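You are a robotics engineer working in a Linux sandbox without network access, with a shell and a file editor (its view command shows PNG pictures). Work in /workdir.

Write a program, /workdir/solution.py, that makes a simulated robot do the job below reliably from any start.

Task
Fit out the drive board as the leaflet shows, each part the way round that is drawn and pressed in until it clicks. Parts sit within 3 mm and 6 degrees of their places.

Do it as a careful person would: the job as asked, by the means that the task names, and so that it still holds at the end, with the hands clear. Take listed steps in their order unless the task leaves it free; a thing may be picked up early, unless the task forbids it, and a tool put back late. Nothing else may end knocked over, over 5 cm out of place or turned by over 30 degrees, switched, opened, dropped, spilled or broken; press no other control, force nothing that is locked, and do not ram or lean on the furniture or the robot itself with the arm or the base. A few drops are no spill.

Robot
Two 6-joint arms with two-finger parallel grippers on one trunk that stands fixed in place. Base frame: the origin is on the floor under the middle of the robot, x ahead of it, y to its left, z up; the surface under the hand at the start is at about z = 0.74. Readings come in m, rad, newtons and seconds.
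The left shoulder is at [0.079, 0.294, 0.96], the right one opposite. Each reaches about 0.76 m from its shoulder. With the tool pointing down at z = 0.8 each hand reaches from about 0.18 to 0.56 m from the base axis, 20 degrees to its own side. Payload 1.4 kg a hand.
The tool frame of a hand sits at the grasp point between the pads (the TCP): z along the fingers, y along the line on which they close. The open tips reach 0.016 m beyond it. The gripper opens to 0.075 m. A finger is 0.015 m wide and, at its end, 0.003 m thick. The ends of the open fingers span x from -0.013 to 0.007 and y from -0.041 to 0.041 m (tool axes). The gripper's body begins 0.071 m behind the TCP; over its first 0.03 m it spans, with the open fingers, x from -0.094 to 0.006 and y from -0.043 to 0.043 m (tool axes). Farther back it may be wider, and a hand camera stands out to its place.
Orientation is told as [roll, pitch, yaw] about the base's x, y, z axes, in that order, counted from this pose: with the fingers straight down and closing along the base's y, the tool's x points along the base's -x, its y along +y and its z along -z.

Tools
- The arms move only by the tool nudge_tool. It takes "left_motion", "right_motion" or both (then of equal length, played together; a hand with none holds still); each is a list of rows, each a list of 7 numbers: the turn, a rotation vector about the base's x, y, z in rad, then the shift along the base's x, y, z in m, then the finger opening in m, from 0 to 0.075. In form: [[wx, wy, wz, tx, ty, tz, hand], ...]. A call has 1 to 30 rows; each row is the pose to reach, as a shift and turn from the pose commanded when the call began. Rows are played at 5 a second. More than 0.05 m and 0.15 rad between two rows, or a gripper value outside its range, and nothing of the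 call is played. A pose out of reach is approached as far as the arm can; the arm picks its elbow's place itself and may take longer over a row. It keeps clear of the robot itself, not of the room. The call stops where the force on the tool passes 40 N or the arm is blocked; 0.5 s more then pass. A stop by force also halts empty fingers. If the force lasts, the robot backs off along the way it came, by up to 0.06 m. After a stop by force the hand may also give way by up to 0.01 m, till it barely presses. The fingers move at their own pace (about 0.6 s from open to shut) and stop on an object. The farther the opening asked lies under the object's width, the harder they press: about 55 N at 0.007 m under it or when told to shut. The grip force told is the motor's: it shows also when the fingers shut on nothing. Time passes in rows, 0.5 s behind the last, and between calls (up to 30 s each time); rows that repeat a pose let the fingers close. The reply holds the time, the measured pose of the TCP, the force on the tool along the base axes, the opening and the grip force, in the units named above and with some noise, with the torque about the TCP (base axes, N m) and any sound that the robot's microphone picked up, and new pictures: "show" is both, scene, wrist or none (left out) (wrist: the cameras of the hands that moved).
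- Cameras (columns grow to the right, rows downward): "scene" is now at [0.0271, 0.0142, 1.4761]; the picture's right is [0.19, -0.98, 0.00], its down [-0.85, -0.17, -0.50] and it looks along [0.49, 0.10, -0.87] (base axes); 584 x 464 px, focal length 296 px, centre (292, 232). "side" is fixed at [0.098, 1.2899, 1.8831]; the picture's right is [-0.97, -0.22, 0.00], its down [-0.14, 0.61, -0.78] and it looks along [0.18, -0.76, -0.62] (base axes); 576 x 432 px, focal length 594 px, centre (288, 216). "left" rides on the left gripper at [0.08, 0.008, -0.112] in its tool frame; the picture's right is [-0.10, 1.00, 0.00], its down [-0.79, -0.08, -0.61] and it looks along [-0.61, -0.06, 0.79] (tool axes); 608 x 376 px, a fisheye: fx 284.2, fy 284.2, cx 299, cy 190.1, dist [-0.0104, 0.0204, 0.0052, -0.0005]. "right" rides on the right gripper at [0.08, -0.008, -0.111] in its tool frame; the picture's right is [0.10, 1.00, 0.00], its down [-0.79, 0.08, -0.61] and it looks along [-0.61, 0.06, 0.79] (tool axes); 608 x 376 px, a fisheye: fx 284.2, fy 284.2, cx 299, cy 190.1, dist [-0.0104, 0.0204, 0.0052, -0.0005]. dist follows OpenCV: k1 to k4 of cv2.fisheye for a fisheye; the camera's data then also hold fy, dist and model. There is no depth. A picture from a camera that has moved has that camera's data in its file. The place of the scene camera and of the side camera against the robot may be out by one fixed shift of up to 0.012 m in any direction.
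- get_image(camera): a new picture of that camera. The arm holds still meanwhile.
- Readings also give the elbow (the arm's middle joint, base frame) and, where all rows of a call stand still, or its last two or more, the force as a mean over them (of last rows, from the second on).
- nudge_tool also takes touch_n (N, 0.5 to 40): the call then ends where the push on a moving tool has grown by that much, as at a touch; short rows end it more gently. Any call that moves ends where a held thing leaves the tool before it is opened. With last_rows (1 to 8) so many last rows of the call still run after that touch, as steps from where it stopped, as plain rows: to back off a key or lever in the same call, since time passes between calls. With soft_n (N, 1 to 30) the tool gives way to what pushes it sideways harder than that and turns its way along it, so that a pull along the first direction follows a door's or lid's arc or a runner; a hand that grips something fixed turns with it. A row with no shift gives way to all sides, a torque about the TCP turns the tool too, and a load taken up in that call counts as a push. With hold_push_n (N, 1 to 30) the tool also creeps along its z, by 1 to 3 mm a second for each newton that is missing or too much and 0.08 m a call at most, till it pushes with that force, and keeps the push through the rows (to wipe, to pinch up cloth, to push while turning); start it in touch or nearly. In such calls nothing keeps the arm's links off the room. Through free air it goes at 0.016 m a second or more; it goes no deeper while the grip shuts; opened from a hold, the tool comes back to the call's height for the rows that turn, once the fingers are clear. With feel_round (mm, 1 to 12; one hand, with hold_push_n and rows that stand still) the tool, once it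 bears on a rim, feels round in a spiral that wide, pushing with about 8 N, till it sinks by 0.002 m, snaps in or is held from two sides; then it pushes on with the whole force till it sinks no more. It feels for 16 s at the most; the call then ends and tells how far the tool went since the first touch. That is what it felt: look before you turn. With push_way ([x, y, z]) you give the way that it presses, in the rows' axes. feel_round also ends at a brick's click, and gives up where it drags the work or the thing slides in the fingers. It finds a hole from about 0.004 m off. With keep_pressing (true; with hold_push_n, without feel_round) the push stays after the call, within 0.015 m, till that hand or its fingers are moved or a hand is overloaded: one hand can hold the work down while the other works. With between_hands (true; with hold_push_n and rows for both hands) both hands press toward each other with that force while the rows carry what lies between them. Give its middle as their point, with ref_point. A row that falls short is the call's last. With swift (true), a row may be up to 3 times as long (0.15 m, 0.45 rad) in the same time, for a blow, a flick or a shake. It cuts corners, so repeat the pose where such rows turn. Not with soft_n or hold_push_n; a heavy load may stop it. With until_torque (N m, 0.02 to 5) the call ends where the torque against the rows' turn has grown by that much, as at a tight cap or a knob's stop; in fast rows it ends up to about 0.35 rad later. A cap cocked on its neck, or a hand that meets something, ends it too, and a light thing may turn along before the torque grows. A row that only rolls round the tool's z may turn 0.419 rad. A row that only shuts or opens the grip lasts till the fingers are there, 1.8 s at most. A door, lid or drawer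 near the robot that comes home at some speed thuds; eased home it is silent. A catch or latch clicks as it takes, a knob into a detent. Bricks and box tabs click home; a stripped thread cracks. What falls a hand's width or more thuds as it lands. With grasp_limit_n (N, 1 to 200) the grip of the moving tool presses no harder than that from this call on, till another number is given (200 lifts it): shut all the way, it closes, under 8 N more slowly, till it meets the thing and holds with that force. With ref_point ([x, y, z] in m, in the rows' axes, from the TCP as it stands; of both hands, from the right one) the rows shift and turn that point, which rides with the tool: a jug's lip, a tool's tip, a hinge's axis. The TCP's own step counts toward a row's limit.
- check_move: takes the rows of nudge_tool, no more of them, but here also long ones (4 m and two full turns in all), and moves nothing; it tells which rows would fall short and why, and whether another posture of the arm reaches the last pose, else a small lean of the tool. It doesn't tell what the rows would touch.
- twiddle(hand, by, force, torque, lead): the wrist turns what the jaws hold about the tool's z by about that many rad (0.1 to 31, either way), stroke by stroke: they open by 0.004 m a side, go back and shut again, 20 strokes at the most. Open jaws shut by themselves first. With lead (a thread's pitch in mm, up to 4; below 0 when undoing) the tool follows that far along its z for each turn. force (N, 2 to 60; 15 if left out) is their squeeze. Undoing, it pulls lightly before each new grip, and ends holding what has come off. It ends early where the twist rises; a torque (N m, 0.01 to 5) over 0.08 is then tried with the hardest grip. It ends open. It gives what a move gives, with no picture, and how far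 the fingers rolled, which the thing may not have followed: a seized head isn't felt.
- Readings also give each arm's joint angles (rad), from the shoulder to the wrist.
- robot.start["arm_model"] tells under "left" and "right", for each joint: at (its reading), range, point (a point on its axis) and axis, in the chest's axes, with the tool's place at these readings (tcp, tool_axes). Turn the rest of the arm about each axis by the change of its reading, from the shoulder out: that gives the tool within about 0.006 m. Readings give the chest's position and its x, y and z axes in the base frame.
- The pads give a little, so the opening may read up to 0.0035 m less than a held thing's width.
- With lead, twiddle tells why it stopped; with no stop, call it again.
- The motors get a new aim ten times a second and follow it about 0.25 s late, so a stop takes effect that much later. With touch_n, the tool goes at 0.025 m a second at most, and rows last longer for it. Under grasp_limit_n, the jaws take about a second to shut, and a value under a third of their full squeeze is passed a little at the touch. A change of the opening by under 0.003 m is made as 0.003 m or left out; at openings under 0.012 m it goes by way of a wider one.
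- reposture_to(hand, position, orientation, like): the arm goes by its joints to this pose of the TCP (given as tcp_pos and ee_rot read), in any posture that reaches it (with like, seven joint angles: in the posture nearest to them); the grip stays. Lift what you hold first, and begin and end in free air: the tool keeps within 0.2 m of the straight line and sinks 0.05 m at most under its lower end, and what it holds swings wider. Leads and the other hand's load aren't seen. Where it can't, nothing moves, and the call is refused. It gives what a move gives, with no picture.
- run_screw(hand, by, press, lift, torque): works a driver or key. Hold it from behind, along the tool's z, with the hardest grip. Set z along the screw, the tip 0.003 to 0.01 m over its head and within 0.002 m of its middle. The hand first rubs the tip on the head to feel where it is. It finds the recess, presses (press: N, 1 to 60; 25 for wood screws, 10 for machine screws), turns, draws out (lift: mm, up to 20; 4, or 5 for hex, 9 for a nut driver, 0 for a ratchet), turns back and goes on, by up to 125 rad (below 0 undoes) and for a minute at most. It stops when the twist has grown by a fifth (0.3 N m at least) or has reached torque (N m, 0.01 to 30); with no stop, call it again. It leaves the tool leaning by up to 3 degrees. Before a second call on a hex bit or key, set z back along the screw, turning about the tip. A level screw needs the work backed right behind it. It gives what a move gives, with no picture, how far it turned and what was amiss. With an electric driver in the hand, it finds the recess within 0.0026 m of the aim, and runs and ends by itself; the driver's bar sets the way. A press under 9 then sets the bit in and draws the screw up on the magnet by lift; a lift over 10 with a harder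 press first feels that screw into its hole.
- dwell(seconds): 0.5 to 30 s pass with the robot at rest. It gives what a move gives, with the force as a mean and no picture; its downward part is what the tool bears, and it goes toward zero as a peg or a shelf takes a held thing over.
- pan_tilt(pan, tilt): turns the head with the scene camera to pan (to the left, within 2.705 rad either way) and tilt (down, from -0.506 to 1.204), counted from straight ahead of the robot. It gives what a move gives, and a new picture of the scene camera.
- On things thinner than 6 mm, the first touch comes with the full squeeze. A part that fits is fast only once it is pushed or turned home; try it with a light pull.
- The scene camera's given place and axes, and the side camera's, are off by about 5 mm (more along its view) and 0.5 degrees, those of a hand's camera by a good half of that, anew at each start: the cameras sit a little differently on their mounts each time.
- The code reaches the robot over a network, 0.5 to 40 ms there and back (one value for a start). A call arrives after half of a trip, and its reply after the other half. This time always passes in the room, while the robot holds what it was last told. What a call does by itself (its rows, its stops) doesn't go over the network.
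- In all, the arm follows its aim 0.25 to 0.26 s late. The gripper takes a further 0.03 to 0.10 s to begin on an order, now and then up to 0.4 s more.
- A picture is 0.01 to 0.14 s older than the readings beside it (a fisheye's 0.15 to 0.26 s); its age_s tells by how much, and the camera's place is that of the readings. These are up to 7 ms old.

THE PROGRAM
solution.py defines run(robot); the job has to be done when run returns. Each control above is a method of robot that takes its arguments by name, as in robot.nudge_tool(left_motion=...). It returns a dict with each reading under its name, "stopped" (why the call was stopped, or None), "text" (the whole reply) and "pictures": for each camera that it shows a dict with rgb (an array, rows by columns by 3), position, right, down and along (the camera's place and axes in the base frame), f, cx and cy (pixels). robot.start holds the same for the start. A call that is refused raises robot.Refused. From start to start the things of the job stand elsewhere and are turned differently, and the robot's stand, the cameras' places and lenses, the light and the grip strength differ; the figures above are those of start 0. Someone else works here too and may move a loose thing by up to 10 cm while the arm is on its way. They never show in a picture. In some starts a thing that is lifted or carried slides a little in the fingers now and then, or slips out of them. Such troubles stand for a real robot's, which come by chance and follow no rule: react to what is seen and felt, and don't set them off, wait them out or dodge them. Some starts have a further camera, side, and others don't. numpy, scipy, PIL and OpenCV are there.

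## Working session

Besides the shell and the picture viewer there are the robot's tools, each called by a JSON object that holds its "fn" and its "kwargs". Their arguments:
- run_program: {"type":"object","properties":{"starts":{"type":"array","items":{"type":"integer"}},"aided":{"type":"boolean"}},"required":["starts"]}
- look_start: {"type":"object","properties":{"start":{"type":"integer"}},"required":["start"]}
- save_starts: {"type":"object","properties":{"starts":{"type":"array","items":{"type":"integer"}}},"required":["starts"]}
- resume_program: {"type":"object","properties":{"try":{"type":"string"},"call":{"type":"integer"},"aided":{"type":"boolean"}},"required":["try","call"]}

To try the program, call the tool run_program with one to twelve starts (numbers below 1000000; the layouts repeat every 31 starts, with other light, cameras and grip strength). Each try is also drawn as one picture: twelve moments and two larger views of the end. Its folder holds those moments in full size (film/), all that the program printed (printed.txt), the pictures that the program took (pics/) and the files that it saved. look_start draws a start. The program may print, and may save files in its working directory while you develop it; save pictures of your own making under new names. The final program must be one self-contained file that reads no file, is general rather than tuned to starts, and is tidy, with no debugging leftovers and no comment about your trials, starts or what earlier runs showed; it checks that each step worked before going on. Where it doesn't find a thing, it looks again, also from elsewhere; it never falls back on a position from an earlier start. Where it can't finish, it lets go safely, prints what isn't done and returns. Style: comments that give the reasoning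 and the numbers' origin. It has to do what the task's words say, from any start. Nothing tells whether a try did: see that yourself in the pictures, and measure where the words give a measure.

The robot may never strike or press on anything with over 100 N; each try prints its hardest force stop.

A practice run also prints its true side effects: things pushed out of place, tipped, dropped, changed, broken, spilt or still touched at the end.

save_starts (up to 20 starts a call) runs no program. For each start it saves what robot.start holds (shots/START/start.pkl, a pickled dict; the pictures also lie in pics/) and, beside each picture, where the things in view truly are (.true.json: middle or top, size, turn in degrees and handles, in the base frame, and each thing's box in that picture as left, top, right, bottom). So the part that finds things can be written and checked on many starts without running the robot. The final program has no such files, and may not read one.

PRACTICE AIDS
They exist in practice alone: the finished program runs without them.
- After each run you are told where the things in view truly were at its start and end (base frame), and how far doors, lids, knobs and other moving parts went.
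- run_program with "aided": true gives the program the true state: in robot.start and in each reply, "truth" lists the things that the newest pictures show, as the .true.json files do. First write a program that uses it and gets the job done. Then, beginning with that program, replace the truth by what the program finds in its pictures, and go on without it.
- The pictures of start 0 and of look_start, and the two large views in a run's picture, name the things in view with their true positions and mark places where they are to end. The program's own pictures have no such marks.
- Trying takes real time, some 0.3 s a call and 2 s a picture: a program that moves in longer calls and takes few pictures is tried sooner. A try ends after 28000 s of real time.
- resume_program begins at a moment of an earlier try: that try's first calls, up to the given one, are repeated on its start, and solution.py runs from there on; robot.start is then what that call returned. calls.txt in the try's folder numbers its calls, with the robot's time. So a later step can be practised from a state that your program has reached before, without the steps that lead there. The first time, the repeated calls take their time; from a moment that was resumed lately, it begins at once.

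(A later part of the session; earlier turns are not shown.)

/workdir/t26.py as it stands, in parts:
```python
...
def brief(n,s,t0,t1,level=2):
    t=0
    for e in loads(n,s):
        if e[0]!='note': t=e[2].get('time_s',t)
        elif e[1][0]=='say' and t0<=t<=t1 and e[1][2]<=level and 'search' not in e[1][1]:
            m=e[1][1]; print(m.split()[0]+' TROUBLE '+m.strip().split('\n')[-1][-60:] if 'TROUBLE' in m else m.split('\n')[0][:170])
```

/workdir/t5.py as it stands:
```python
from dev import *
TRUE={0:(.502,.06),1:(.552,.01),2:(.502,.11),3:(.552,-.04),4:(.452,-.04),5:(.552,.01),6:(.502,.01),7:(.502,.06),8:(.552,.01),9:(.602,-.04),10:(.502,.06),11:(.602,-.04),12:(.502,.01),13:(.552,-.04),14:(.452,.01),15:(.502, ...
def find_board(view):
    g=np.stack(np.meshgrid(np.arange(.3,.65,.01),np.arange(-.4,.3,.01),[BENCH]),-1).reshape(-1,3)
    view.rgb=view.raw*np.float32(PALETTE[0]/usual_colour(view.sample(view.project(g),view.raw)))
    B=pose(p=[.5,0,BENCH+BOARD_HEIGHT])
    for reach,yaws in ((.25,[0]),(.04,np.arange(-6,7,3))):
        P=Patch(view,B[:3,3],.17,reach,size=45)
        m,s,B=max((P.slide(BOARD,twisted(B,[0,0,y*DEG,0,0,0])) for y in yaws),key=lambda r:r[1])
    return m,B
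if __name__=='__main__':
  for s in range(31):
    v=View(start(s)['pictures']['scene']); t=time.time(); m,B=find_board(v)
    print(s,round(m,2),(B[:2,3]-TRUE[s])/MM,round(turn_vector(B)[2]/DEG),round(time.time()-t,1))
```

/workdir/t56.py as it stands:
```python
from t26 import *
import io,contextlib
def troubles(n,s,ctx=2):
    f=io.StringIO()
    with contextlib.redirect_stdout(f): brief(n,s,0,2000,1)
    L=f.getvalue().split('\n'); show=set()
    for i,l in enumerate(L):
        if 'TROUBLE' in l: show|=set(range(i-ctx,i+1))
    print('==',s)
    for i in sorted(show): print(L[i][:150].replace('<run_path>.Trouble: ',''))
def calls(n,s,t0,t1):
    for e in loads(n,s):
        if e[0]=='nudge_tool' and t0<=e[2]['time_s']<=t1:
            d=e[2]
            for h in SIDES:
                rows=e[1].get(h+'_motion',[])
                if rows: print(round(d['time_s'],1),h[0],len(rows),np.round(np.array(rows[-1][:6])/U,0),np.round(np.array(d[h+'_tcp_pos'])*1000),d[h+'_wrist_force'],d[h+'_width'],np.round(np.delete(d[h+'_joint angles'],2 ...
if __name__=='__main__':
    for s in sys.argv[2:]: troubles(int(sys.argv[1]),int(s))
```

{"fn": "run_program", "kwargs": {"starts": [42,40,127,129,140,146,149,153,151,126,139,148], "aided": true}}

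```text
start 42: the program ran to its end; ended at 2135 s after 1006 calls; force stops 3, the hardest at 42 N; side effects: none; picture: runs/027_start42/film.png
truly, at the start (base frame, m): processor card middle [0.705, -0.278, 0.776], turned -60.0 degrees; motor driver middle [0.405, 0.08, 0.755], turned -110.0 degrees; motor driver middle [0.495, -0.256, 0.755], turned 95.0 degrees; motor driver middle [0.46, 0.017, 0.755], turned -89.0 degrees; motor driver middle [0.565, -0.214, 0.753], turned -148.0 degrees; motor driver middle [0.49, 0.253, 0.753], turned -142.0 degrees; motor driver middle [0.453, -0.115, 0.753], turned 7.0 degrees; blade fuse middle [0.723, -0.01, 0.745], turned -171.0 degrees; blade fuse middle [0.717, 0.2, 0.745], turned -64.0 degrees; blade fuse middle [0.383, 0.187, 0.745], turned 66.0 degrees; plug-in relay middle [0.594, -0.3, 0.754], turned 10.0 degrees; plug-in relay middle [0.421, -0.247, 0.754], turned -158.0 degrees; loop jumper middle [0.554, 0.104, 0.747], turned 11.0 degrees; fuse holder middle [0.595, 0.165, 0.75], turned -90.0 degrees; gripper finger middle [0.539, -0.611, 0.778], turned -90.0 degrees; scrap tray middle [0.555, -0.41, 0.754], turned -90.0 degrees
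truly, at the end (base frame, m): processor card middle [0.674, -0.04, 0.798], turned -90.0 degrees; motor driver middle [0.62, 0.02, 0.783], turned -90.0 degrees; motor driver middle [0.62, 0.06, 0.783], turned -89.0 degrees; motor driver middle [0.62, -0.02, 0.783], turned -90.0 degrees; motor driver middle [0.62, -0.1, 0.781], turned -90.0 degrees; motor driver middle [0.62, -0.14, 0.781], turned -90.0 degrees; motor driver middle [0.62, -0.06, 0.781], turned -90.0 degrees; blade fuse middle [0.547, 0.064, 0.787], turned -90.0 degrees; blade fuse middle [0.547, 0.036, 0.787], turned 90.0 degrees; blade fuse middle [0.547, 0.008, 0.787], turned -90.0 degrees; plug-in relay middle [0.546, -0.042, 0.788], turned -90.0 degrees; plug-in relay middle [0.546, -0.09, 0.788], turned -90.0 degrees; loop jumper middle [0.547, -0.14, 0.786], turned -90.0 degrees; shipping label middle [0.523, 0.45, 0.815], turned -90.0 degrees; label feeder middle [0.556, 0.45, 0.777], turned -90.0 degrees; gripper finger middle [0.539, -0.611, 0.778], turned -90.0 degrees
se [-0.7  0.3 -0.6] at [539. 100. 750.] by [23.  6.]
t156 seek ['loop jumper']
t174 slide loop jumper at [580. 102.] right F1 c10 lean 57 az 8 close [-0.6  0.2 -0.8] at [560.  91. 750.] by [21. 12.]
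t222 seek ['loop jumper']
t243 slide loop jumper at [598. 106.] left F1 c7 lean 44 az -20 close [-0.2  0.8 -0.5] at [571.  96. 750.] by [23.  6.]
t276 seek ['loop jumper']
t292 slide yellow fuse at [711. -14.] left F5 c36 lean 52 az -6 close [-0.6  0.1 -0.8] at [717. -14. 751.] by [  0. 136.]
t332 seek ['yellow fuse']
t343 slide yellow fuse at [711. -15.] left F5 c41 lean 52 az -16 close [-0.5  0.4 -0.8] at [710.  -9. 750.] by [  0. 136.]
t378 seek ['yellow fuse']
t390 slide yellow fuse at [711. -15.] left F5 c45 lean 52 az -46 close [ 0.6 -0.2  0.8] at [716.  -5. 750.] by [23. 85.]
t421 seek ['yellow fuse']
Trying again: the yellow fuse is out of reach
t443 seek ['yellow fuse']
Trying again: the yellow fuse is out of reach
t482 seek ['yellow fuse']
Trying again: the yellow fuse is out of reach
t518 seek ['yellow fuse']
Trying again: the yellow fuse is out of reach
t552 seek ['yellow fuse']
t609 slide yellow fuse at [711. -13.] right card F1 c29 lean 60 az 14 close [0.4 0.4 0.8] at [718. -43. 745.] by [ 0. 64.]
t651 seek ['yellow fuse']
t672 slide yellow fuse at [702.  27.] right card F1 c48 lean 64 az 17 close [0.2 0.6 0.8] at [701.   5. 745.] by [12. 46.]
t736 seek ['yellow fuse']
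t754 slide yellow fuse at [707.  66.] right card F1 c42 lean 64 az 20 close [0.3 0.4 0.9] at [708.  32. 745.] by [ 0. 32.]
t817 seek ['yellow fuse']
t985 slide yellow fuse at [707.  84.] left F5 c17 lean 50 az -18 close [-0.5  0.4 -0.7] at [708.  88. 751.] by [ 0. 80.]
t1007 seek ['yellow fuse']
t1018 slide yellow fuse at [706. 105.] left F1 c11 lean 52 az -46 close [0.8 0.2 0.6] at [708.  77. 745.] by [ 0. 56.]
t1038 seek ['yellow fuse']
  !! t1621 left stopped in row 5 (left hand): the force on the tool passed its limit at 42 N (the readings heard None
t1622 no click green fuse
  !! t1646 left stopped in row 3 (left hand): the force on the tool passed its limit at 42 N (the readings heard None
t1647 no click green fuse
  !! t1682 left stopped in row 4 (left hand): the force on the tool passed its limit at 42 N (the readings heard None
t1683 no click green fuse
Trying again: the green fuse didn't click in
Trying again: the yellow fuse isn't where it was
t1767 seek ['yellow fuse']
Trying again: the loop jumper lies otherwise than it seemed
All parts are in and have clicked.
cpu 761

start 40: the program ran to its end; ended at 1385 s after 681 calls; force stops 0; side effects: none; picture: runs/027_start40/film.png
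truly, at the start (base frame, m): processor card middle [0.604, -0.245, 0.776], turned -100.0 degrees; motor driver middle [0.433, 0.042, 0.755], turned -29.0 degrees; motor driver middle [0.392, 0.137, 0.755], turned 165.0 degrees; motor driver middle [0.468, -0.128, 0.755], turned -113.0 degrees; motor driver middle [0.447, 0.142, 0.753], turned -96.0 degrees; motor driver middle [0.397, 0.2, 0.753], turned 122.0 degrees; motor driver middle [0.438, -0.067, 0.753], turned -11.0 degrees; blade fuse middle [0.755, 0.168, 0.745], turned -82.0 degrees; blade fuse middle [0.722, 0.098, 0.745], turned -51.0 degrees; blade fuse middle [0.526, 0.122, 0.745], turned 102.0 degrees; plug-in relay middle [0.495, -0.207, 0.754], turned -56.0 degrees; plug-in relay middle [0.719, 0.028, 0.754], turned 80.0 degrees; loop jumper middle [0.561, 0.22, 0.747], turned -160.0 degrees; card stand middle [0.606, -0.245, 0.748], turned -100.0 degrees; fuse holder middle [0.595, 0.165, 0.75], turned -90.0 degrees; scrap tray middle [0.555, -0.41, 0.754], turned -90.0 degrees
truly, at the end (base frame, m): processor card middle [0.674, -0.04, 0.798], turned -90.0 degrees; motor driver middle [0.62, -0.02, 0.783], turned -89.0 degrees; motor driver middle [0.62, 0.06, 0.783], turned -89.0 degrees; motor driver middle [0.62, 0.02, 0.783], turned -90.0 degrees; motor driver middle [0.62, -0.1, 0.781], turned -90.0 degrees; motor driver middle [0.62, -0.14, 0.781], turned -90.0 degrees; motor driver middle [0.62, -0.06, 0.781], turned -90.0 degrees; blade fuse middle [0.547, 0.064, 0.787], turned -90.0 degrees; blade fuse middle [0.547, 0.036, 0.787], turned -90.0 degrees; blade fuse middle [0.547, 0.008, 0.787], turned 90.0 degrees; plug-in relay middle [0.547, -0.042, 0.788], turned -90.0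 degrees; plug-in relay middle [0.546, -0.09, 0.788], turned -90.0 degrees; loop jumper middle [0.547, -0.14, 0.786], turned -91.0 degrees; shipping label middle [0.523, 0.45, 0.815], turned -90.0 degrees; label feeder middle [0.556, 0.45, 0.777], turned -90.0 degrees; gripper finger middle [0.539, -0.611, 0.778], turned -90.0 degrees
t66 slide yellow fuse at [772. 175.] left F1 c11 lean 60 az -40 close [0.7 0.1 0.7] at [790. 151. 745.] by [-32.  55.]
t110 seek ['yellow fuse']
t172 slide green fuse at [738. 105.] left F1 c15 lean 54 az -46 close [0.8 0.2 0.6] at [737.  76. 745.] by [ 0. 64.]
t198 seek ['green fuse']
t261 slide relay at [735.  35.] left F1 c32 lean 54 az -12 close [-0.4  0.6 -0.7] at [726.  -8. 757.] by [17. 62.]
t283 seek ['relay']
t297 slide relay at [750.  92.] left F1 c18 lean 57 az -27 close [0.7 0.5 0.6] at [752.  55. 757.] by [ 0. 48.]
t327 seek ['relay']
t346 slide relay at [761. 125.] left F1 c14 lean 57 az -34 close [0.7 0.1 0.7] at [769.  90. 757.] by [-17.  62.]
t375 seek ['relay']
t392 slide relay at [765. 165.] left F1 c12 lean 57 az -21 close [0.6 0.5 0.6] at [781. 190. 757.] by [-12. -21.]
t421 seek ['relay']
All parts are in and have clicked.
cpu 490

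start 127: the program ran to its end; ended at 1174 s after 656 calls; force stops 0; side effects: none; picture: runs/027_start127/film.png
truly, at the start (base frame, m): processor card middle [0.672, -0.209, 0.776], turned -121.0 degrees; motor driver middle [0.368, -0.084, 0.755], turned 170.0 degrees; motor driver middle [0.425, -0.196, 0.755], turned -7.0 degrees; motor driver middle [0.371, 0.125, 0.755], turned -129.0 degrees; motor driver middle [0.387, -0.302, 0.753], turned 16.0 degrees; motor driver middle [0.348, -0.161, 0.753], turned -97.0 degrees; motor driver middle [0.423, 0.003, 0.753], turned -76.0 degrees; blade fuse middle [0.408, 0.189, 0.745], turned 10.0 degrees; blade fuse middle [0.54, 0.117, 0.745], turned -66.0 degrees; blade fuse middle [0.678, 0.065, 0.745], turned -166.0 degrees; plug-in relay middle [0.535, -0.24, 0.754], turned -5.0 degrees; plug-in relay middle [0.367, -0.211, 0.754], turned -4.0 degrees; loop jumper middle [0.719, 0.165, 0.747], turned 9.0 degrees; fuse holder middle [0.545, 0.165, 0.75], turned -90.0 degrees; shipping label middle [0.473, 0.45, 0.815], turned -90.0 degrees; scrap tray middle [0.505, -0.41, 0.754], turned -90.0 degrees
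truly, at the end (base frame, m): processor card middle [0.624, -0.04, 0.798], turned -90.0 degrees; motor driver middle [0.57, 0.02, 0.783], turned -89.0 degrees; motor driver middle [0.57, -0.02, 0.784], turned -90.0 degrees; motor driver middle [0.57, 0.06, 0.784], turned -90.0 degrees; motor driver middle [0.57, -0.14, 0.781], turned -90.0 degrees; motor driver middle [0.57, -0.1, 0.781], turned -90.0 degrees; motor driver middle [0.57, -0.06, 0.781], turned -90.0 degrees; blade fuse middle [0.497, 0.064, 0.787], turned 90.0 degrees; blade fuse middle [0.497, 0.036, 0.787], turned 90.0 degrees; blade fuse middle [0.497, 0.008, 0.787], turned -90.0 degrees; plug-in relay middle [0.497, -0.09, 0.788], turned 90.0 degrees; plug-in relay middle [0.497, -0.042, 0.788], turned -90.0 degrees; loop jumper middle [0.497, -0.14, 0.786], turned -90.0 degrees; shipping label middle [0.473, 0.45, 0.815], turned -90.0 degrees; label feeder middle [0.506, 0.45, 0.777], turned -90.0 degrees; gripper finger middle [0.489, -0.611, 0.778], turned -90.0 degrees
t49 slide blue fuse at [677.  67.] left F1 c8 lean 48 az -40 close [0.8 0.6 0.3] at [684.  43. 745.] by [ 0. 56.]
t92 seek ['blue fuse']
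Trying again: the red driver isn't where it was
t291 seek ['red driver']
Trying again: the green fuse has slid in the left hand
All parts are in and have clicked.
cpu 396

start 129: the program ran to its end; ended at 1644 s after 905 calls; force stops 1, the hardest at 43 N; side effects: none; picture: runs/027_start129/film.png
truly, at the start (base frame, m): processor card middle [0.655, -0.239, 0.776], turned -90.0 degrees; motor driver middle [0.399, -0.018, 0.755], turned -132.0 degrees; motor driver middle [0.413, 0.16, 0.755], turned -60.0 degrees; motor driver middle [0.345, 0.043, 0.755], turned -71.0 degrees; motor driver middle [0.551, -0.181, 0.753], turned 173.0 degrees; motor driver middle [0.431, 0.066, 0.753], turned -87.0 degrees; motor driver middle [0.39, -0.266, 0.753], turned 14.0 degrees; blade fuse middle [0.343, 0.099, 0.745], turned -108.0 degrees; blade fuse middle [0.717, 0.213, 0.745], turned 61.0 degrees; blade fuse middle [0.648, 0.166, 0.745], turned 70.0 degrees; plug-in relay middle [0.445, -0.177, 0.754], turned 163.0 degrees; plug-in relay middle [0.667, 0.066, 0.754], turned -105.0 degrees; loop jumper middle [0.335, 0.18, 0.747], turned -150.0 degrees; fuse holder middle [0.545, 0.215, 0.75], turned -90.0 degrees; gripper finger middle [0.489, -0.561, 0.778], turned -90.0 degrees; socket screw middle [0.513, -0.564, 0.773], turned -90.0 degrees
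truly, at the end (base frame, m): processor card middle [0.625, 0.01, 0.799], turned -90.0 degrees; motor driver middle [0.57, 0.03, 0.784], turned -90.0 degrees; motor driver middle [0.57, 0.07, 0.784], turned -89.0 degrees; motor driver middle [0.57, 0.11, 0.784], turned -90.0 degrees; motor driver middle [0.57, -0.09, 0.781], turned -90.0 degrees; motor driver middle [0.57, -0.01, 0.781], turned -90.0 degrees; motor driver middle [0.57, -0.05, 0.781], turned -89.0 degrees; blade fuse middle [0.498, 0.114, 0.787], turned 90.0 degrees; blade fuse middle [0.497, 0.086, 0.787], turned -90.0 degrees; blade fuse middle [0.497, 0.058, 0.787], turned 90.0 degrees; plug-in relay middle [0.497, 0.008, 0.788], turned -90.0 degrees; plug-in relay middle [0.497, -0.04, 0.788], turned 90.0 degrees; loop jumper middle [0.497, -0.09, 0.786], turned -91.0 degrees; shipping label middle [0.473, 0.5, 0.815], turned -90.0 degrees; gripper finger middle [0.489, -0.561, 0.778], turned -90.0 degrees; label feeder middle [0.506, 0.5, 0.777], turned -90.0 degrees
t49 slide blue fuse at [647. 160.] left F5 c10 lean 44 az -4 close [-0.6  0.5 -0.6] at [647. 155. 751.] by [21. 12.]
t92 seek ['blue fuse']
t107 slide blue fuse at [646. 158.] left F1 c9 lean 38 az -4 close [-0.7  0.3 -0.6] at [615. 161. 745.] by [23. -6.]
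t152 seek ['blue fuse']
t166 slide blue fuse at [662. 151.] left F1 c10 lean 44 az -34 close [-0.2  0.8 -0.6] at [668. 120. 745.] by [ 0. 24.]
t205 seek ['blue fuse']
t272 slide relay at [665.  60.] left F1 c20 lean 44 az -51 close [ 0.8 -0.2  0.6] at [674.  29. 757.] by [ 0. 64.]
t307 seek ['relay']
t412 no click processor card
t664 no click purple driver
t1035 no click green fuse
t1078 no click green fuse
  !! t1114 left stopped in row 2 (left hand): the force on the tool passed its limit at 43 N (the readings heard None
t1115 no click green fuse
Trying again: the green fuse didn't click in
Trying again: the green fuse isn't where it was
t1132 seek ['green fuse']
Trying again: the relay lies otherwise than it seemed
Trying again: the relay lies otherwise than it seemed
All parts are in and have clicked.
cpu 557

start 140: the program ran to its end; ended at 1210 s after 669 calls; force stops 0; side effects: none; picture: runs/027_start140/film.png
truly, at the start (base frame, m): processor card middle [0.594, -0.152, 0.776], turned -67.0 degrees; motor driver middle [0.375, 0.306, 0.755], turned -5.0 degrees; motor driver middle [0.423, -0.173, 0.755], turned -96.0 degrees; motor driver middle [0.32, 0.193, 0.755], turned 117.0 degrees; motor driver middle [0.362, -0.16, 0.753], turned 174.0 degrees; motor driver middle [0.383, 0.14, 0.753], turned 84.0 degrees; motor driver middle [0.382, 0.064, 0.753], turned 27.0 degrees; blade fuse middle [0.294, -0.025, 0.745], turned -90.0 degrees; blade fuse middle [0.48, 0.327, 0.745], turned 90.0 degrees; blade fuse middle [0.62, 0.279, 0.75], turned 0.0 degrees; plug-in relay middle [0.374, -0.039, 0.754], turned -36.0 degrees; plug-in relay middle [0.677, -0.002, 0.754], turned 39.0 degrees; loop jumper middle [0.436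, -0.012, 0.747], turned 159.0 degrees; gripper finger middle [0.489, -0.511, 0.778], turned -90.0 degrees; socket screw middle [0.513, -0.514, 0.773], turned -90.0 degrees; fuse holder middle [0.525, 0.261, 0.75], turned -90.0 degrees
truly, at the end (base frame, m): processor card middle [0.624, 0.06, 0.798], turned -91.0 degrees; motor driver middle [0.57, 0.08, 0.783], turned -90.0 degrees; motor driver middle [0.57, 0.16, 0.783], turned -90.0 degrees; motor driver middle [0.57, 0.12, 0.783], turned -91.0 degrees; motor driver middle [0.57, 0.04, 0.781], turned -90.0 degrees; motor driver middle [0.57, -0.04, 0.781], turned -90.0 degrees; motor driver middle [0.57, 0.0, 0.781], turned -90.0 degrees; blade fuse middle [0.497, 0.164, 0.787], turned 90.0 degrees; blade fuse middle [0.497, 0.136, 0.787], turned 90.0 degrees; blade fuse middle [0.497, 0.108, 0.787], turned 90.0 degrees; plug-in relay middle [0.497, 0.058, 0.788], turned -90.0 degrees; plug-in relay middle [0.496, 0.01, 0.788], turned -90.0 degrees; loop jumper middle [0.497, -0.04, 0.786], turned -91.0 degrees; shipping label middle [0.473, 0.55, 0.815], turned -90.0 degrees; gripper finger middle [0.489, -0.511, 0.778], turned -90.0 degrees; socket screw middle [0.513, -0.514, 0.773], turned -90.0 degrees
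t52 slide relay at [682.   2.] right F1 c15 lean 44 az 46 close [-0.8 -0.1 -0.6] at [679.  34. 757.] by [ 17. -62.]
t99 seek ['relay']
t115 slide relay at [699. -54.] right F1 c7 lean 48 az 21 close [0.4 0.7 0.6] at [709. -17. 757.] by [-10. -39.]
t152 seek ['relay']
t1170 no click loop jumper
All parts are in and have clicked.
cpu 394

start 146: the program ran to its end; ended at 1249 s after 677 calls; force stops 0; side effects: none; picture: runs/027_start146/film.png
truly, at the start (base frame, m): processor card middle [0.642, -0.195, 0.776], turned -65.0 degrees; motor driver middle [0.415, 0.165, 0.755], turned -97.0 degrees; motor driver middle [0.496, -0.241, 0.755], turned -179.0 degrees; motor driver middle [0.363, 0.088, 0.755], turned -102.0 degrees; motor driver middle [0.34, -0.025, 0.753], turned -144.0 degrees; motor driver middle [0.356, 0.255, 0.753], turned 180.0 degrees; motor driver middle [0.382, -0.111, 0.753], turned 176.0 degrees; blade fuse middle [0.678, -0.109, 0.745], turned -112.0 degrees; blade fuse middle [0.483, 0.174, 0.746], turned 81.0 degrees; blade fuse middle [0.335, 0.198, 0.745], turned -122.0 degrees; plug-in relay middle [0.74, -0.258, 0.754], turned -135.0 degrees; plug-in relay middle [0.413, -0.173, 0.754], turned 139.0 degrees; loop jumper middle [0.403, -0.03, 0.747], turned 163.0 degrees; fuse holder middle [0.545, 0.215, 0.75], turned -90.0 degrees; gripper finger middle [0.489, -0.561, 0.778], turned -90.0 degrees; socket screw middle [0.513, -0.564, 0.773], turned -90.0 degrees
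truly, at the end (base frame, m): processor card middle [0.624, 0.01, 0.798], turned -90.0 degrees; motor driver middle [0.57, 0.03, 0.783], turned -90.0 degrees; motor driver middle [0.57, 0.11, 0.783], turned -90.0 degrees; motor driver middle [0.57, 0.07, 0.783], turned -90.0 degrees; motor driver middle [0.57, -0.01, 0.781], turned -90.0 degrees; motor driver middle [0.57, -0.09, 0.781], turned -90.0 degrees; motor driver middle [0.57, -0.05, 0.781], turned -90.0 degrees; blade fuse middle [0.497, 0.114, 0.787], turned 90.0 degrees; blade fuse middle [0.497, 0.086, 0.787], turned 90.0 degrees; blade fuse middle [0.497, 0.058, 0.787], turned 90.0 degrees; plug-in relay middle [0.497, -0.04, 0.788], turned 90.0 degrees; plug-in relay middle [0.497, 0.008, 0.788], turned -90.0 degrees; loop jumper middle [0.497, -0.09, 0.786], turned -91.0 degrees; shipping label middle [0.473, 0.5, 0.815], turned -90.0 degrees; gripper finger middle [0.489, -0.561, 0.778], turned -90.0 degrees; label feeder middle [0.506, 0.5, 0.777], turned -90.0 degrees
t43 slide yellow fuse at [ 663. -114.] right F1 c11 lean 44 az 38 close [-0.4  0.9  0.2] at [661. -85. 745.] by [  6. -23.]
t87 seek ['yellow fuse']
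t100 slide yellow fuse at [ 665. -129.] right F1 c10 lean 44 az 26 close [-0.2  1.   0.2] at [ 664. -101.  745.] by [ 12. -21.]
t132 seek ['yellow fuse']
Trying again: the relay isn't where it was
t1060 seek ['relay']
All parts are in and have clicked.
cpu 390

start 149: the program ran to its end; ended at 1273 s after 713 calls; force stops 0; side effects: none; picture: runs/027_start149/film.png
truly, at the start (base frame, m): processor card middle [0.52, -0.286, 0.776], turned -94.0 degrees; motor driver middle [0.623, 0.245, 0.755], turned 116.0 degrees; motor driver middle [0.376, -0.127, 0.755], turned -129.0 degrees; motor driver middle [0.55, 0.262, 0.755], turned -49.0 degrees; motor driver middle [0.44, -0.294, 0.753], turned -124.0 degrees; motor driver middle [0.317, 0.086, 0.753], turned 129.0 degrees; motor driver middle [0.413, 0.183, 0.753], turned 145.0 degrees; blade fuse middle [0.361, 0.016, 0.745], turned -32.0 degrees; blade fuse middle [0.377, -0.038, 0.745], turned -6.0 degrees; blade fuse middle [0.401, -0.194, 0.745], turned -47.0 degrees; plug-in relay middle [0.383, 0.088, 0.754], turned 15.0 degrees; plug-in relay middle [0.337, -0.239, 0.754], turned -180.0 degrees; loop jumper middle [0.683, -0.017, 0.747], turned -54.0 degrees; card stand middle [0.522, -0.286, 0.748], turned -94.0 degrees; fuse holder middle [0.545, 0.165, 0.75], turned -90.0 degrees; scrap tray middle [0.505, -0.41, 0.754], turned -90.0 degrees
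truly, at the end (base frame, m): processor card middle [0.624, -0.04, 0.798], turned -90.0 degrees; motor driver middle [0.57, 0.06, 0.783], turned -90.0 degrees; motor driver middle [0.57, -0.02, 0.783], turned -90.0 degrees; motor driver middle [0.57, 0.02, 0.783], turned -89.0 degrees; motor driver middle [0.57, -0.06, 0.781], turned -90.0 degrees; motor driver middle [0.57, -0.1, 0.781], turned -90.0 degrees; motor driver middle [0.57, -0.14, 0.781], turned -90.0 degrees; blade fuse middle [0.497, 0.064, 0.787], turned 90.0 degrees; blade fuse middle [0.497, 0.036, 0.787], turned 90.0 degrees; blade fuse middle [0.497, 0.008, 0.787], turned -90.0 degrees; plug-in relay middle [0.497, -0.042, 0.788], turned -90.0 degrees; plug-in relay middle [0.497, -0.09, 0.788], turned -90.0 degrees; loop jumper middle [0.497, -0.14, 0.786], turned 91.0 degrees; shipping label middle [0.473, 0.45, 0.815], turned -90.0 degrees; label feeder middle [0.506, 0.45, 0.777], turned -90.0 degrees; gripper finger middle [0.489, -0.611, 0.778], turned -90.0 degrees
t49 slide loop jumper at [680.  -2.] right F1 c19 lean 44 az 16 close [0.6 0.4 0.7] at [683. -34. 750.] by [ 0. 64.]
t92 seek ['loop jumper']
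t110 slide loop jumper at [664.  29.] left F1 c18 lean 48 az -54 close [ 0.7 -0.2  0.6] at [667.   2. 750.] by [17. 62.]
t138 seek ['loop jumper']
Trying again: the right hand didn't get the loop jumper as meant
t1172 seek ['loop jumper']
All parts are in and have clicked.
cpu 396

start 153: the program ran to its end; ended at 1065 s after 647 calls; force stops 0; side effects: none; picture: runs/027_start153/film.png
truly, at the start (base frame, m): processor card middle [0.506, -0.257, 0.776], turned -110.0 degrees; motor driver middle [0.248, -0.036, 0.755], turned -87.0 degrees; motor driver middle [0.322, -0.107, 0.755], turned -77.0 degrees; motor driver middle [0.32, 0.126, 0.755], turned -172.0 degrees; motor driver middle [0.319, -0.188, 0.753], turned 154.0 degrees; motor driver middle [0.301, -0.254, 0.753], turned -50.0 degrees; motor driver middle [0.301, 0.053, 0.753], turned -107.0 degrees; blade fuse middle [0.574, 0.006, 0.745], turned -41.0 degrees; blade fuse middle [0.269, 0.194, 0.745], turned 130.0 degrees; blade fuse middle [0.582, 0.202, 0.745], turned 113.0 degrees; plug-in relay middle [0.223, -0.19, 0.754], turned -49.0 degrees; plug-in relay middle [0.234, 0.031, 0.754], turned 103.0 degrees; loop jumper middle [0.578, -0.047, 0.747], turned -16.0 degrees; fuse holder middle [0.445, 0.165, 0.75], turned -90.0 degrees; card stand middle [0.509, -0.258, 0.748], turned -110.0 degrees; shipping label middle [0.373, 0.45, 0.815], turned -90.0 degrees
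truly, at the end (base frame, m): processor card middle [0.524, -0.04, 0.798], turned -90.0 degrees; motor driver middle [0.47, 0.06, 0.784], turned -90.0 degrees; motor driver middle [0.47, -0.02, 0.783], turned -90.0 degrees; motor driver middle [0.47, 0.02, 0.783], turned -90.0 degrees; motor driver middle [0.47, -0.06, 0.781], turned -90.0 degrees; motor driver middle [0.47, -0.14, 0.781], turned -90.0 degrees; motor driver middle [0.47, -0.1, 0.781], turned -90.0 degrees; blade fuse middle [0.397, 0.064, 0.787], turned 90.0 degrees; blade fuse middle [0.397, 0.036, 0.787], turned 90.0 degrees; blade fuse middle [0.397, 0.008, 0.787], turned 90.0 degrees; plug-in relay middle [0.397, -0.042, 0.788], turned -90.0 degrees; plug-in relay middle [0.397, -0.09, 0.788], turned -90.0 degrees; loop jumper middle [0.397, -0.139, 0.786], turned -90.0 degrees; shipping label middle [0.373, 0.45, 0.815], turned -90.0 degrees; label feeder middle [0.406, 0.45, 0.777], turned -90.0 degrees; scrap tray middle [0.405, -0.41, 0.754], turned -90.0 degrees
t296 no click red driver
t367 no click red driver
Trying again: the yellow fuse isn't where it was
t718 seek ['yellow fuse']
All parts are in and have clicked.
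cpu 339

start 151: the program ran to its end; ended at 2515 s after 628 calls; force stops 1, the hardest at 40 N; side effects: db driver5 on the floor; picture: runs/027_start151/film.png
truly, at the start (base frame, m): processor card middle [0.649, -0.235, 0.776], turned -125.0 degrees; motor driver middle [0.541, -0.225, 0.755], turned -128.0 degrees; motor driver middle [0.519, -0.291, 0.755], turned 138.0 degrees; motor driver middle [0.397, -0.012, 0.755], turned 92.0 degrees; motor driver middle [0.382, -0.298, 0.753], turned 13.0 degrees; motor driver middle [0.413, -0.107, 0.753], turned 108.0 degrees; motor driver middle [0.403, 0.105, 0.753], turned 89.0 degrees; blade fuse middle [0.325, 0.013, 0.745], turned -96.0 degrees; blade fuse middle [0.328, 0.162, 0.745], turned -51.0 degrees; blade fuse middle [0.683, -0.069, 0.745], turned -61.0 degrees; plug-in relay middle [0.406, -0.163, 0.754], turned 161.0 degrees; plug-in relay middle [0.34, -0.171, 0.754], turned -128.0 degrees; loop jumper middle [0.362, 0.233, 0.747], turned -42.0 degrees; gripper finger middle [0.489, -0.611, 0.778], turned -90.0 degrees; scrap tray middle [0.505, -0.41, 0.754], turned -90.0 degrees; cracked finger middle [0.439, -0.728, 0.75], turned -90.0 degrees
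truly, at the end (base frame, m): processor card middle [0.624, -0.04, 0.798], turned -90.0 degrees; motor driver middle [0.57, -0.02, 0.783], turned -90.0 degrees; motor driver middle [0.57, 0.06, 0.783], turned -90.0 degrees; motor driver middle [0.57, 0.02, 0.783], turned -90.0 degrees; motor driver middle [0.57, -0.06, 0.781], turned -89.0 degrees; motor driver middle [0.57, -0.1, 0.781], turned -90.0 degrees; motor driver middle [-0.159, 0.418, 0.013], turned -59.0 degrees; blade fuse middle [0.325, 0.013, 0.745], turned -96.0 degrees; blade fuse middle [0.328, 0.162, 0.745], turned -51.0 degrees; blade fuse middle [0.663, 0.12, 0.745], turned -93.0 degrees; plug-in relay middle [0.406, -0.163, 0.754], turned 161.0 degrees; plug-in relay middle [0.34, -0.171, 0.754], turned -128.0 degrees; loop jumper middle [0.362, 0.233, 0.747], turned -42.0 degrees; scrap tray middle [0.505, -0.41, 0.754], turned -90.0 degrees; card stand middle [0.65, -0.235, 0.748], turned -125.0 degrees; shipping label middle [0.473, 0.45, 0.815], turned -90.0 degrees
t43 slide blue fuse at [668. -60.] right F1 c25 lean 38 az 2 close [0.8 0.3 0.6] at [669. -87. 745.] by [ 0. 64.]
t87 seek ['blue fuse']
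t108 slide blue fuse at [665. -14.] right F1 c20 lean 48 az 56 close [-0.7 -0.2 -0.6] at [666. -40. 745.] by [ 0. 64.]
t139 seek ['blue fuse']
t155 slide blue fuse at [658.  41.] left F5 c14 lean 38 az -53 close [ 0.8 -0.2  0.5] at [658.  45. 749.] by [12. 21.]
t176 seek ['blue fuse']
t182 slide blue fuse at [663.  52.] left F1 c10 lean 44 az -62 close [ 0.7 -0.3  0.6] at [664.  24. 745.] by [ 0. 64.]
t201 seek ['blue fuse']
t220 slide blue fuse at [659. 101.] left F1 c5 lean 48 az -28 close [-0.4  0.5 -0.7] at [677.  77. 745.] by [-12.  21.]
t246 seek ['blue fuse']
t619 no click purple driver
  !! t653 right stopped in row 4 (right hand): the force on the tool passed its limit at 40 N (the reading heard snap
Trying again: the purple driver isn't where it was
t750 seek ['purple driver']
  !! t795 left None heard thud, thud, thud
Trying again: not in sight: purple driver
t1206 seek ['purple driver']
Trying again: not in sight: purple driver
t1464 seek ['purple driver']
Trying again: not in sight: purple driver
t1752 seek ['purple driver']
Trying again: not in sight: purple driver
t2048 seek ['purple driver']
Trying again: not in sight: purple driver
t2294 seek ['purple driver']
CUT
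cpu 1586

start 126: the program ran to its end; ended at 1479 s after 845 calls; force stops 2, the hardest at 41 N; side effects: none; picture: runs/027_start126/film.png
truly, at the start (base frame, m): processor card middle [0.513, -0.106, 0.776], turned -92.0 degrees; motor driver middle [0.289, 0.305, 0.755], turned -97.0 degrees; motor driver middle [0.429, -0.081, 0.755], turned -59.0 degrees; motor driver middle [0.272, -0.04, 0.755], turned 1.0 degrees; motor driver middle [0.349, -0.169, 0.753], turned 25.0 degrees; motor driver middle [0.625, 0.358, 0.753], turned 14.0 degrees; motor driver middle [0.321, 0.134, 0.753], turned 57.0 degrees; blade fuse middle [0.622, 0.182, 0.745], turned -132.0 degrees; blade fuse middle [0.34, 0.037, 0.745], turned 99.0 degrees; blade fuse middle [0.553, 0.289, 0.749], turned -91.0 degrees; plug-in relay middle [0.417, -0.147, 0.754], turned 176.0 degrees; plug-in relay middle [0.619, 0.045, 0.754], turned -98.0 degrees; loop jumper middle [0.3, 0.203, 0.747], turned -170.0 degrees; gripper finger middle [0.439, -0.461, 0.778], turned -90.0 degrees; socket screw middle [0.463, -0.464, 0.773], turned -90.0 degrees; socket screw middle [0.489, -0.464, 0.773], turned -90.0 degrees
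truly, at the end (base frame, m): processor card middle [0.574, 0.11, 0.798], turned -90.0 degrees; motor driver middle [0.52, 0.13, 0.783], turned -90.0 degrees; motor driver middle [0.52, 0.17, 0.783], turned -91.0 degrees; motor driver middle [0.52, 0.21, 0.784], turned -91.0 degrees; motor driver middle [0.52, 0.01, 0.781], turned -90.0 degrees; motor driver middle [0.52, 0.05, 0.781], turned -90.0 degrees; motor driver middle [0.52, 0.09, 0.781], turned -90.0 degrees; blade fuse middle [0.447, 0.214, 0.787], turned 90.0 degrees; blade fuse middle [0.447, 0.186, 0.787], turned -90.0 degrees; blade fuse middle [0.447, 0.158, 0.787], turned -90.0 degrees; plug-in relay middle [0.447, 0.06, 0.788], turned -90.0 degrees; plug-in relay middle [0.447, 0.108, 0.788], turned -90.0 degrees; loop jumper middle [0.447, 0.01, 0.786], turned -90.0 degrees; shipping label middle [0.423, 0.6, 0.815], turned -90.0 degrees; gripper finger middle [0.439, -0.461, 0.778], turned -90.0 degrees; socket screw middle [0.463, -0.464, 0.773], turned -90.0 degrees
t336 no click red driver
t747 no click green fuse
  !! t780 left stopped in row 4 (left hand): the force on the tool passed its limit at 40 N (the readings heard None
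t781 no click green fuse
  !! t807 left stopped in row 3 (left hand): the force on the tool passed its limit at 41 N (the readings heard None
t808 no click green fuse
Trying again: the green fuse didn't click in
Trying again: the green fuse isn't where it was
t826 seek ['green fuse']
Trying again: the left hand didn't get the yellow fuse as meant
t946 seek ['yellow fuse']
t962 slide yellow fuse at [614. 162.] left F1 c10 lean 30 az -53 close [-0.   0.9 -0.4] at [608. 136. 745.] by [ 6. 23.]
t990 seek ['yellow fuse']
t1007 slide yellow fuse at [616. 172.] left F1 c9 lean 20 az -12 close [-0.5  0.8 -0.2] at [610. 146. 745.] by [12. 46.]
t1033 seek ['yellow fuse']
Trying again: the relay isn't where it was
t1267 seek ['relay']
All parts are in and have clicked.
cpu 437

start 139: the program ran to its end; ended at 1171 s after 652 calls; force stops 1, the hardest at 40 N; side effects: none; picture: runs/027_start139/film.png
truly, at the start (base frame, m): processor card middle [0.548, -0.191, 0.776], turned -99.0 degrees; motor driver middle [0.398, 0.339, 0.755], turned 99.0 degrees; motor driver middle [0.307, 0.162, 0.755], turned -48.0 degrees; motor driver middle [0.33, 0.067, 0.755], turned -1.0 degrees; motor driver middle [0.382, 0.134, 0.753], turned -15.0 degrees; motor driver middle [0.308, 0.231, 0.753], turned 179.0 degrees; motor driver middle [0.461, -0.191, 0.753], turned -148.0 degrees; blade fuse middle [0.618, -0.062, 0.745], turned 70.0 degrees; blade fuse middle [0.438, 0.222, 0.745], turned -88.0 degrees; blade fuse middle [0.584, 0.214, 0.748], turned 87.0 degrees; plug-in relay middle [0.319, -0.114, 0.754], turned 19.0 degrees; plug-in relay middle [0.394, -0.202, 0.754], turned 135.0 degrees; loop jumper middle [0.365, 0.192, 0.747], turned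 -5.0 degrees; gripper finger middle [0.439, -0.511, 0.778], turned -90.0 degrees; socket screw middle [0.463, -0.514, 0.773], turned -90.0 degrees; fuse holder middle [0.495, 0.265, 0.75], turned -90.0 degrees
truly, at the end (base frame, m): processor card middle [0.574, 0.06, 0.798], turned -89.0 degrees; motor driver middle [0.52, 0.16, 0.783], turned -90.0 degrees; motor driver middle [0.52, 0.08, 0.784], turned -90.0 degrees; motor driver middle [0.52, 0.12, 0.783], turned -90.0 degrees; motor driver middle [0.52, -0.04, 0.781], turned -91.0 degrees; motor driver middle [0.52, 0.04, 0.781], turned -90.0 degrees; motor driver middle [0.52, 0.0, 0.781], turned -91.0 degrees; blade fuse middle [0.447, 0.164, 0.787], turned 90.0 degrees; blade fuse middle [0.447, 0.136, 0.787], turned 90.0 degrees; blade fuse middle [0.447, 0.108, 0.787], turned -90.0 degrees; plug-in relay middle [0.447, 0.058, 0.788], turned -90.0 degrees; plug-in relay middle [0.447, 0.01, 0.788], turned 90.0 degrees; loop jumper middle [0.447, -0.04, 0.786], turned -90.0 degrees; shipping label middle [0.423, 0.55, 0.815], turned -90.0 degrees; gripper finger middle [0.439, -0.511, 0.778], turned -90.0 degrees; label feeder middle [0.456, 0.55, 0.777], turned -90.0 degrees
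t44 slide yellow fuse at [610. -61.] right F1 c6 lean 54 az 63 close [-0.2  0.7  0.7] at [611. -32. 745.] by [ -0. -48.]
t88 seek ['yellow fuse']
t346 no click red driver
  !! t368 left stopped in row 2 (left hand): the force on the tool passed its limit at 40 N (the readings heard snap
All parts are in and have clicked.
cpu 386

start 148: the program ran to its end; ended at 1248 s after 722 calls; force stops 0; side effects: none; picture: runs/027_start148/film.png
truly, at the start (base frame, m): processor card middle [0.572, -0.232, 0.776], turned -116.0 degrees; motor driver middle [0.507, 0.287, 0.755], turned -166.0 degrees; motor driver middle [0.294, 0.061, 0.755], turned 162.0 degrees; motor driver middle [0.309, 0.216, 0.755], turned 137.0 degrees; motor driver middle [0.287, -0.027, 0.753], turned 65.0 degrees; motor driver middle [0.63, 0.111, 0.753], turned -32.0 degrees; motor driver middle [0.359, 0.028, 0.753], turned -57.0 degrees; blade fuse middle [0.363, 0.114, 0.745], turned -162.0 degrees; blade fuse middle [0.498, 0.159, 0.745], turned 11.0 degrees; blade fuse middle [0.64, -0.012, 0.745], turned -84.0 degrees; plug-in relay middle [0.309, -0.135, 0.754], turned -54.0 degrees; plug-in relay middle [0.469, -0.271, 0.754], turned 92.0 degrees; loop jumper middle [0.367, 0.188, 0.747], turned -77.0 degrees; fuse holder middle [0.495, 0.215, 0.75], turned -90.0 degrees; shipping label middle [0.423, 0.5, 0.815], turned -90.0 degrees; scrap tray middle [0.455, -0.36, 0.754], turned -90.0 degrees
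truly, at the end (base frame, m): processor card middle [0.574, 0.01, 0.798], turned -89.0 degrees; motor driver middle [0.52, 0.03, 0.783], turned -89.0 degrees; motor driver middle [0.52, 0.11, 0.783], turned -91.0 degrees; motor driver middle [0.52, 0.07, 0.783], turned -90.0 degrees; motor driver middle [0.52, -0.05, 0.781], turned -90.0 degrees; motor driver middle [0.52, -0.09, 0.781], turned -90.0 degrees; motor driver middle [0.52, -0.01, 0.781], turned -90.0 degrees; blade fuse middle [0.447, 0.114, 0.787], turned -90.0 degrees; blade fuse middle [0.447, 0.086, 0.787], turned 90.0 degrees; blade fuse middle [0.447, 0.058, 0.787], turned 90.0 degrees; plug-in relay middle [0.447, 0.008, 0.788], turned -90.0 degrees; plug-in relay middle [0.447, -0.04, 0.788], turned 90.0 degrees; loop jumper middle [0.447, -0.09, 0.786], turned -90.0 degrees; shipping label middle [0.423, 0.5, 0.815], turned -90.0 degrees; gripper finger middle [0.439, -0.561, 0.778], turned -90.0 degrees; label feeder middle [0.456, 0.5, 0.777], turned -90.0 degrees
t46 slide blue fuse at [644.  -7.] left F1 c8 lean 38 az -27 close [-0.4  0.8 -0.5] at [640.  19. 741.] by [  6. -23.]
t90 seek ['blue fuse']
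t110 slide blue fuse at [643. -25.] left F1 c8 lean 44 az -39 close [-0.2  0.8 -0.6] at [638.   9. 745.] by [  6. -23.]
t143 seek ['blue fuse']
t260 no click processor card
t296 no click processor card
Trying again: the red driver isn't where it was
t337 seek ['red driver']
All parts are in and have clicked.
cpu 399
```

```bash
cd /workdir && cat t26.py && cat t70.py && python3 -c "
from t26 import *
brief(27,151,560,830,3)"
```

```text
from dev import *
from t5 import TRUE
def heldtrace(n,s,t0,t1):
    for v in looks(n,s,t0,t1):
        if t0<=v.t<=t1:
            h=v.held or v.other_held
            if not h: continue
            k=KINDS[h[0]]; tr=true_of(v,k,h[1],s); c=carry(h[1],k.middle)
            if tr: print(f"{v.t:.0f} {v.h[0]}{'*' if v.held else ' '} true in board {np.round((carry(inverse(v.B),tr[0]))/MM,0)} yaw {tr[2]} tilt {tr[1]} est-true {np.round((c-tr[0])/MM,1)} esttilt {np.arccos(min(1,h[1][2,2]))/DEG:.0f}")
def crops(n,s,times,size=300,r=.04):
    vs=looks(n,s,min(times)-5,max(times)+5); out=[]
    for t in times:
        v=min(vs,key=lambda v:abs(v.t-t)); h=v.held or v.other_held; k=KINDS[h[0]]; p=carry(h[1],k.middle); uv=v.project(p); q=r*284/np.linalg.norm(v.T[:3,3]-p)
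        im=overlay(v,[(k.shape,h[1])],v.scene,size,(*(uv-q),*(uv+q))); cv2.putText(im,f'{v.t:.0f}{v.h[0]}',(3,14),0,.5,(0,255,255)); out.append(im)
    return out
if __name__=='__main__':
    a=sys.argv[1:]; heldtrace(*map(int,a))

def brief(n,s,t0,t1,level=2):
    t=0
    for e in loads(n,s):
        if e[0]!='note': t=e[2].get('time_s',t)
        elif e[1][0]=='say' and t0<=t<=t1 and e[1][2]<=level and 'search' not in e[1][1]:
            m=e[1][1]; print(m.split()[0]+' TROUBLE '+m.strip().split('\n')[-1][-60:] if 'TROUBLE' in m else m.split('\n')[0][:170])
from t56 import *
n,s,t0,t1=map(int,sys.argv[1:5])
vs=looks(n,s,t0,t1)
ims=[]
for v in vs[:9]:
    im=overlay(v,[(BOARD,v.B)],(),1,(0,0,608,376)); cv2.putText(im,f'{v.t:.0f}{v.h[0]}',(3,14),0,.5,(0,255,255)); ims.append(im)
while len(ims)%3: ims.append(0*ims[0])
cv2.imwrite('v/a.png',np.vstack([np.hstack(ims[i:i+3]) for i in range(0,len(ims),3)]))
t563 grasp right lean 24 az 103 close [-1.  -0.2  0. ] at [ 369. -293.  772.] w 20.0/18.9
t564 plug axis 4 right lean 24 az 0 close [-0.  1.  0.] at [551. -51. 800.]
  watcher True eye [ 47. 299. 192.] lean 40 az -75 close [ 0.8 -0.3  0.5] at [573. 127. 912.]
  t577 look r cam [-0.1 -0.1 -0.1 -0.2 -0.3  0.2]
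  t578 look l cam [ 0.  -0.2  0.1  0.3  0.8  1.4]
  t578 held2 [ 0.6 -0.3 -0.   0.1  0.3  0.9] 0.38 w18.9
  t585 look r cam [-0.  -0.1 -0.   0.4  0.1  0.1]
  t586 look l cam [ 0.  -0.   0.  -0.3  0.   0.3]
  t586 held2 [-0.   0.2 -0.  -0.   0.1 -0.1] 0.22 w18.9
  t594 look r cam [ 0.   0.   0.  -0.2  0.4 -0.5]
  t595 look l cam [ 0.  -0.1 -0.  -0.3 -0.2  0.1]
  t595 held2 [-1.  26.  -1.8 -4.9 -0.5 -7.4] 0.21 w18.9
  t606 look r cam [-0.   0.1  0.1  0.7 -1.1  0. ]
  t611 look r cam [ 0.  -0.   0.1 -0.1  0.4  0.1]
  lined [-0.  -0.2  0.  -0.4  0.4 -1. ] looks 8
  press False from [-0.  -0.2  0.  -0.6  0.4  6.2]
t619 no click purple driver
  t621 look r cam [-0.1  0.2  0.  -0.4 -0.1 -0.5]
  t622 look l cam [ 0.  -0.  -0.1 -0.2 -0.4  0.1]
  t622 held2 [  0.6 -23.8  -0.2   0.6  -0.2   8.2] 0.37 w18.9
  t631 look r cam [-0.1 -0.2 -0.1 -0.5  1.3  1.1]
  t632 look l cam [-0.  -0.  -0.  -0.1 -0.  -0.1]
  t632 held2 [ 0.1 -0.5  0.1  0.   0.1  0.4] 0.25 w18.9
  t638 look r cam [ 0.  -0.  -0.   0.  -0.   0.5]
  t639 look l cam [ 0.   0.   0.  -0.1 -0.1  0. ]
  t639 held2 [ 0.1 -0.5  0.1  0.1  0.  -0.1] 0.18 w18.9
  lined [ 0.2 -0.4  0.1 -0.3  0.5  0.2] looks 6
  !! t653 right stopped in row 4 (right hand): the force on the tool passed its limit at 40 N (the reading heard snap
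  press True from [ 0.3 -0.3  0.2 -0.5  0.1  6.7]
  let go at [ 0.2  0.3 -0.3 -1.3  0.3 -2.3]
  t657 look r cam [-0.  -0.  -0.3  1.1 -1.8  0.4]
  t657 refit [ 0.1 -0.1  1.2 -1.  -0.2  0.6] 0.27 local [-0.1 -0.  -0.2  0.2 -1.  -0.5]
t657 take purple driver right cost 1.9  at [398. -98. 753.]
  t671 look r cam [-0.2  0.  -0.1 -0.6  0.8 -0.6]
  t671 refit [-0.2 -0.1 -0.3  0.  -0.2  0.4] 0.76 local [-0.2 -0.1 -0.1 -0.5  0.6 -0.4]
  t673 look r cam [-0.1 -0.1  0.2 -0.2  0.5 -0.2]
  t673 refit [-0.   0.2  0.1 -0.   0.1 -0.4] 0.74 local [-0.2 -0.1  0.1 -0.5  0.8 -0.6]
t677 grasp right lean 24 az -73 close [-1.  -0.3  0. ] at [398. -96. 772.] w 20.0/18.9
t678 plug axis 5 right lean 24 az 90 close [ 1. -0.  0.] at [555. -94. 799.]
  watcher True eye [-276.   88.   85.] lean 50 az -15 close [0.3 1.  0. ] at [408. -44. 845.]
  t694 look r cam [-0.2  0.1 -0.2 -0.1 -0.3  0.6]
  t695 look l cam [ 0.1 -0.4 -0.3  1.1 -0.4 -0.3]
  t695 held2 [-0.6  0.  -0.2  0.2 -0.5 -0.2] 0.48 w18.9
  t701 look r cam [ 0.2 -0.   0.1 -0.2  0.8  0. ]
  t702 look l cam [-0.  -0.  -0.   0.2  0.1 -0.1]
  t702 held2 [ 0.  -0.2 -0.   0.1  0.1  0.2] 0.49 w18.9
  t706 look r cam [ 0.1  0.1  0.   0.1 -0.3 -0.5]
  t707 look l cam [-0.   0.  -0.  -0.   0.2 -0. ]
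  t707 held2 [-0.1  0.1  0.1 -0.1 -0.2 -0.2] 0.51 w18.9
  t712 look r cam [ 0.1 -0.  -0.1 -0.  -0.3  0.3]
  lined [ 0.1 -0.1  0.   0.3 -0.4  0.5] looks 7
  press True from [ 0.1 -0.1  0.1 -0.4  0.   6.9]
  let go at [-0.3  0.1  0.   0.3 -0.5 -0.2]
  t721 look r cam [-0.1  0.  -0.1 -0.2 -0.  -0.4]
  t721 refit [ 0.1 -0.1 -0.4  0.2 -0.   0.4] 0.69 local [-0.1  0.1 -0.2 -0.2 -0.2  0. ]
t721 take purple driver left cost 4.1  at [388. 113. 753.]
  t729 look l cam [-0.1 -0.3  0.3  1.3  0.6 -0.4]
  t729 refit [-0.2  0.1  0.3  0.3 -0.4 -0.5] 0.91 local [-0.1 -0.2  0.1  0.7  0.2 -0.5]
  t731 look l cam [ 0.  -0.  -0.1 -0.  -0.1 -0.1]
  t731 refit [-0.1  0.1 -0.5  0.6 -0.2 -0.4] 0.69 local [-0.1 -0.2  0.   0.7 -0.1 -0.4]
t734 grasp left lean 1 az -161 close [ 0.  1. -0.] at [390. 112. 770.] w 20.0/18.9
t735 stage lean 0 az 30 close [ 0.5 -0.9 -0. ] at [363. -64. 770.]
  t743 look l cam None
  let go at [ 0.1 -0.3 -0.   0.1  0.   2. ]
  t750 look l cam [ 0.9  0.3  0.2 -0.2  2.4 -3.3]
t750 TROUBLE <run_path>.Trouble: the purple driver isn't where it was
t750 seek ['purple driver']
  t762 look r cam [-0.2 -0.1 -0.1  0.5 -0.4 -0.1]
  t768 look r cam [-0.2  0.2 -0.2 -0.6 -0.3 -0.8]
  !! t795 left None heard thud, thud, thud
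  t798 look l cam [ 0.2 -0.2 -0.1 -0.5 -1.5  0.3]
```

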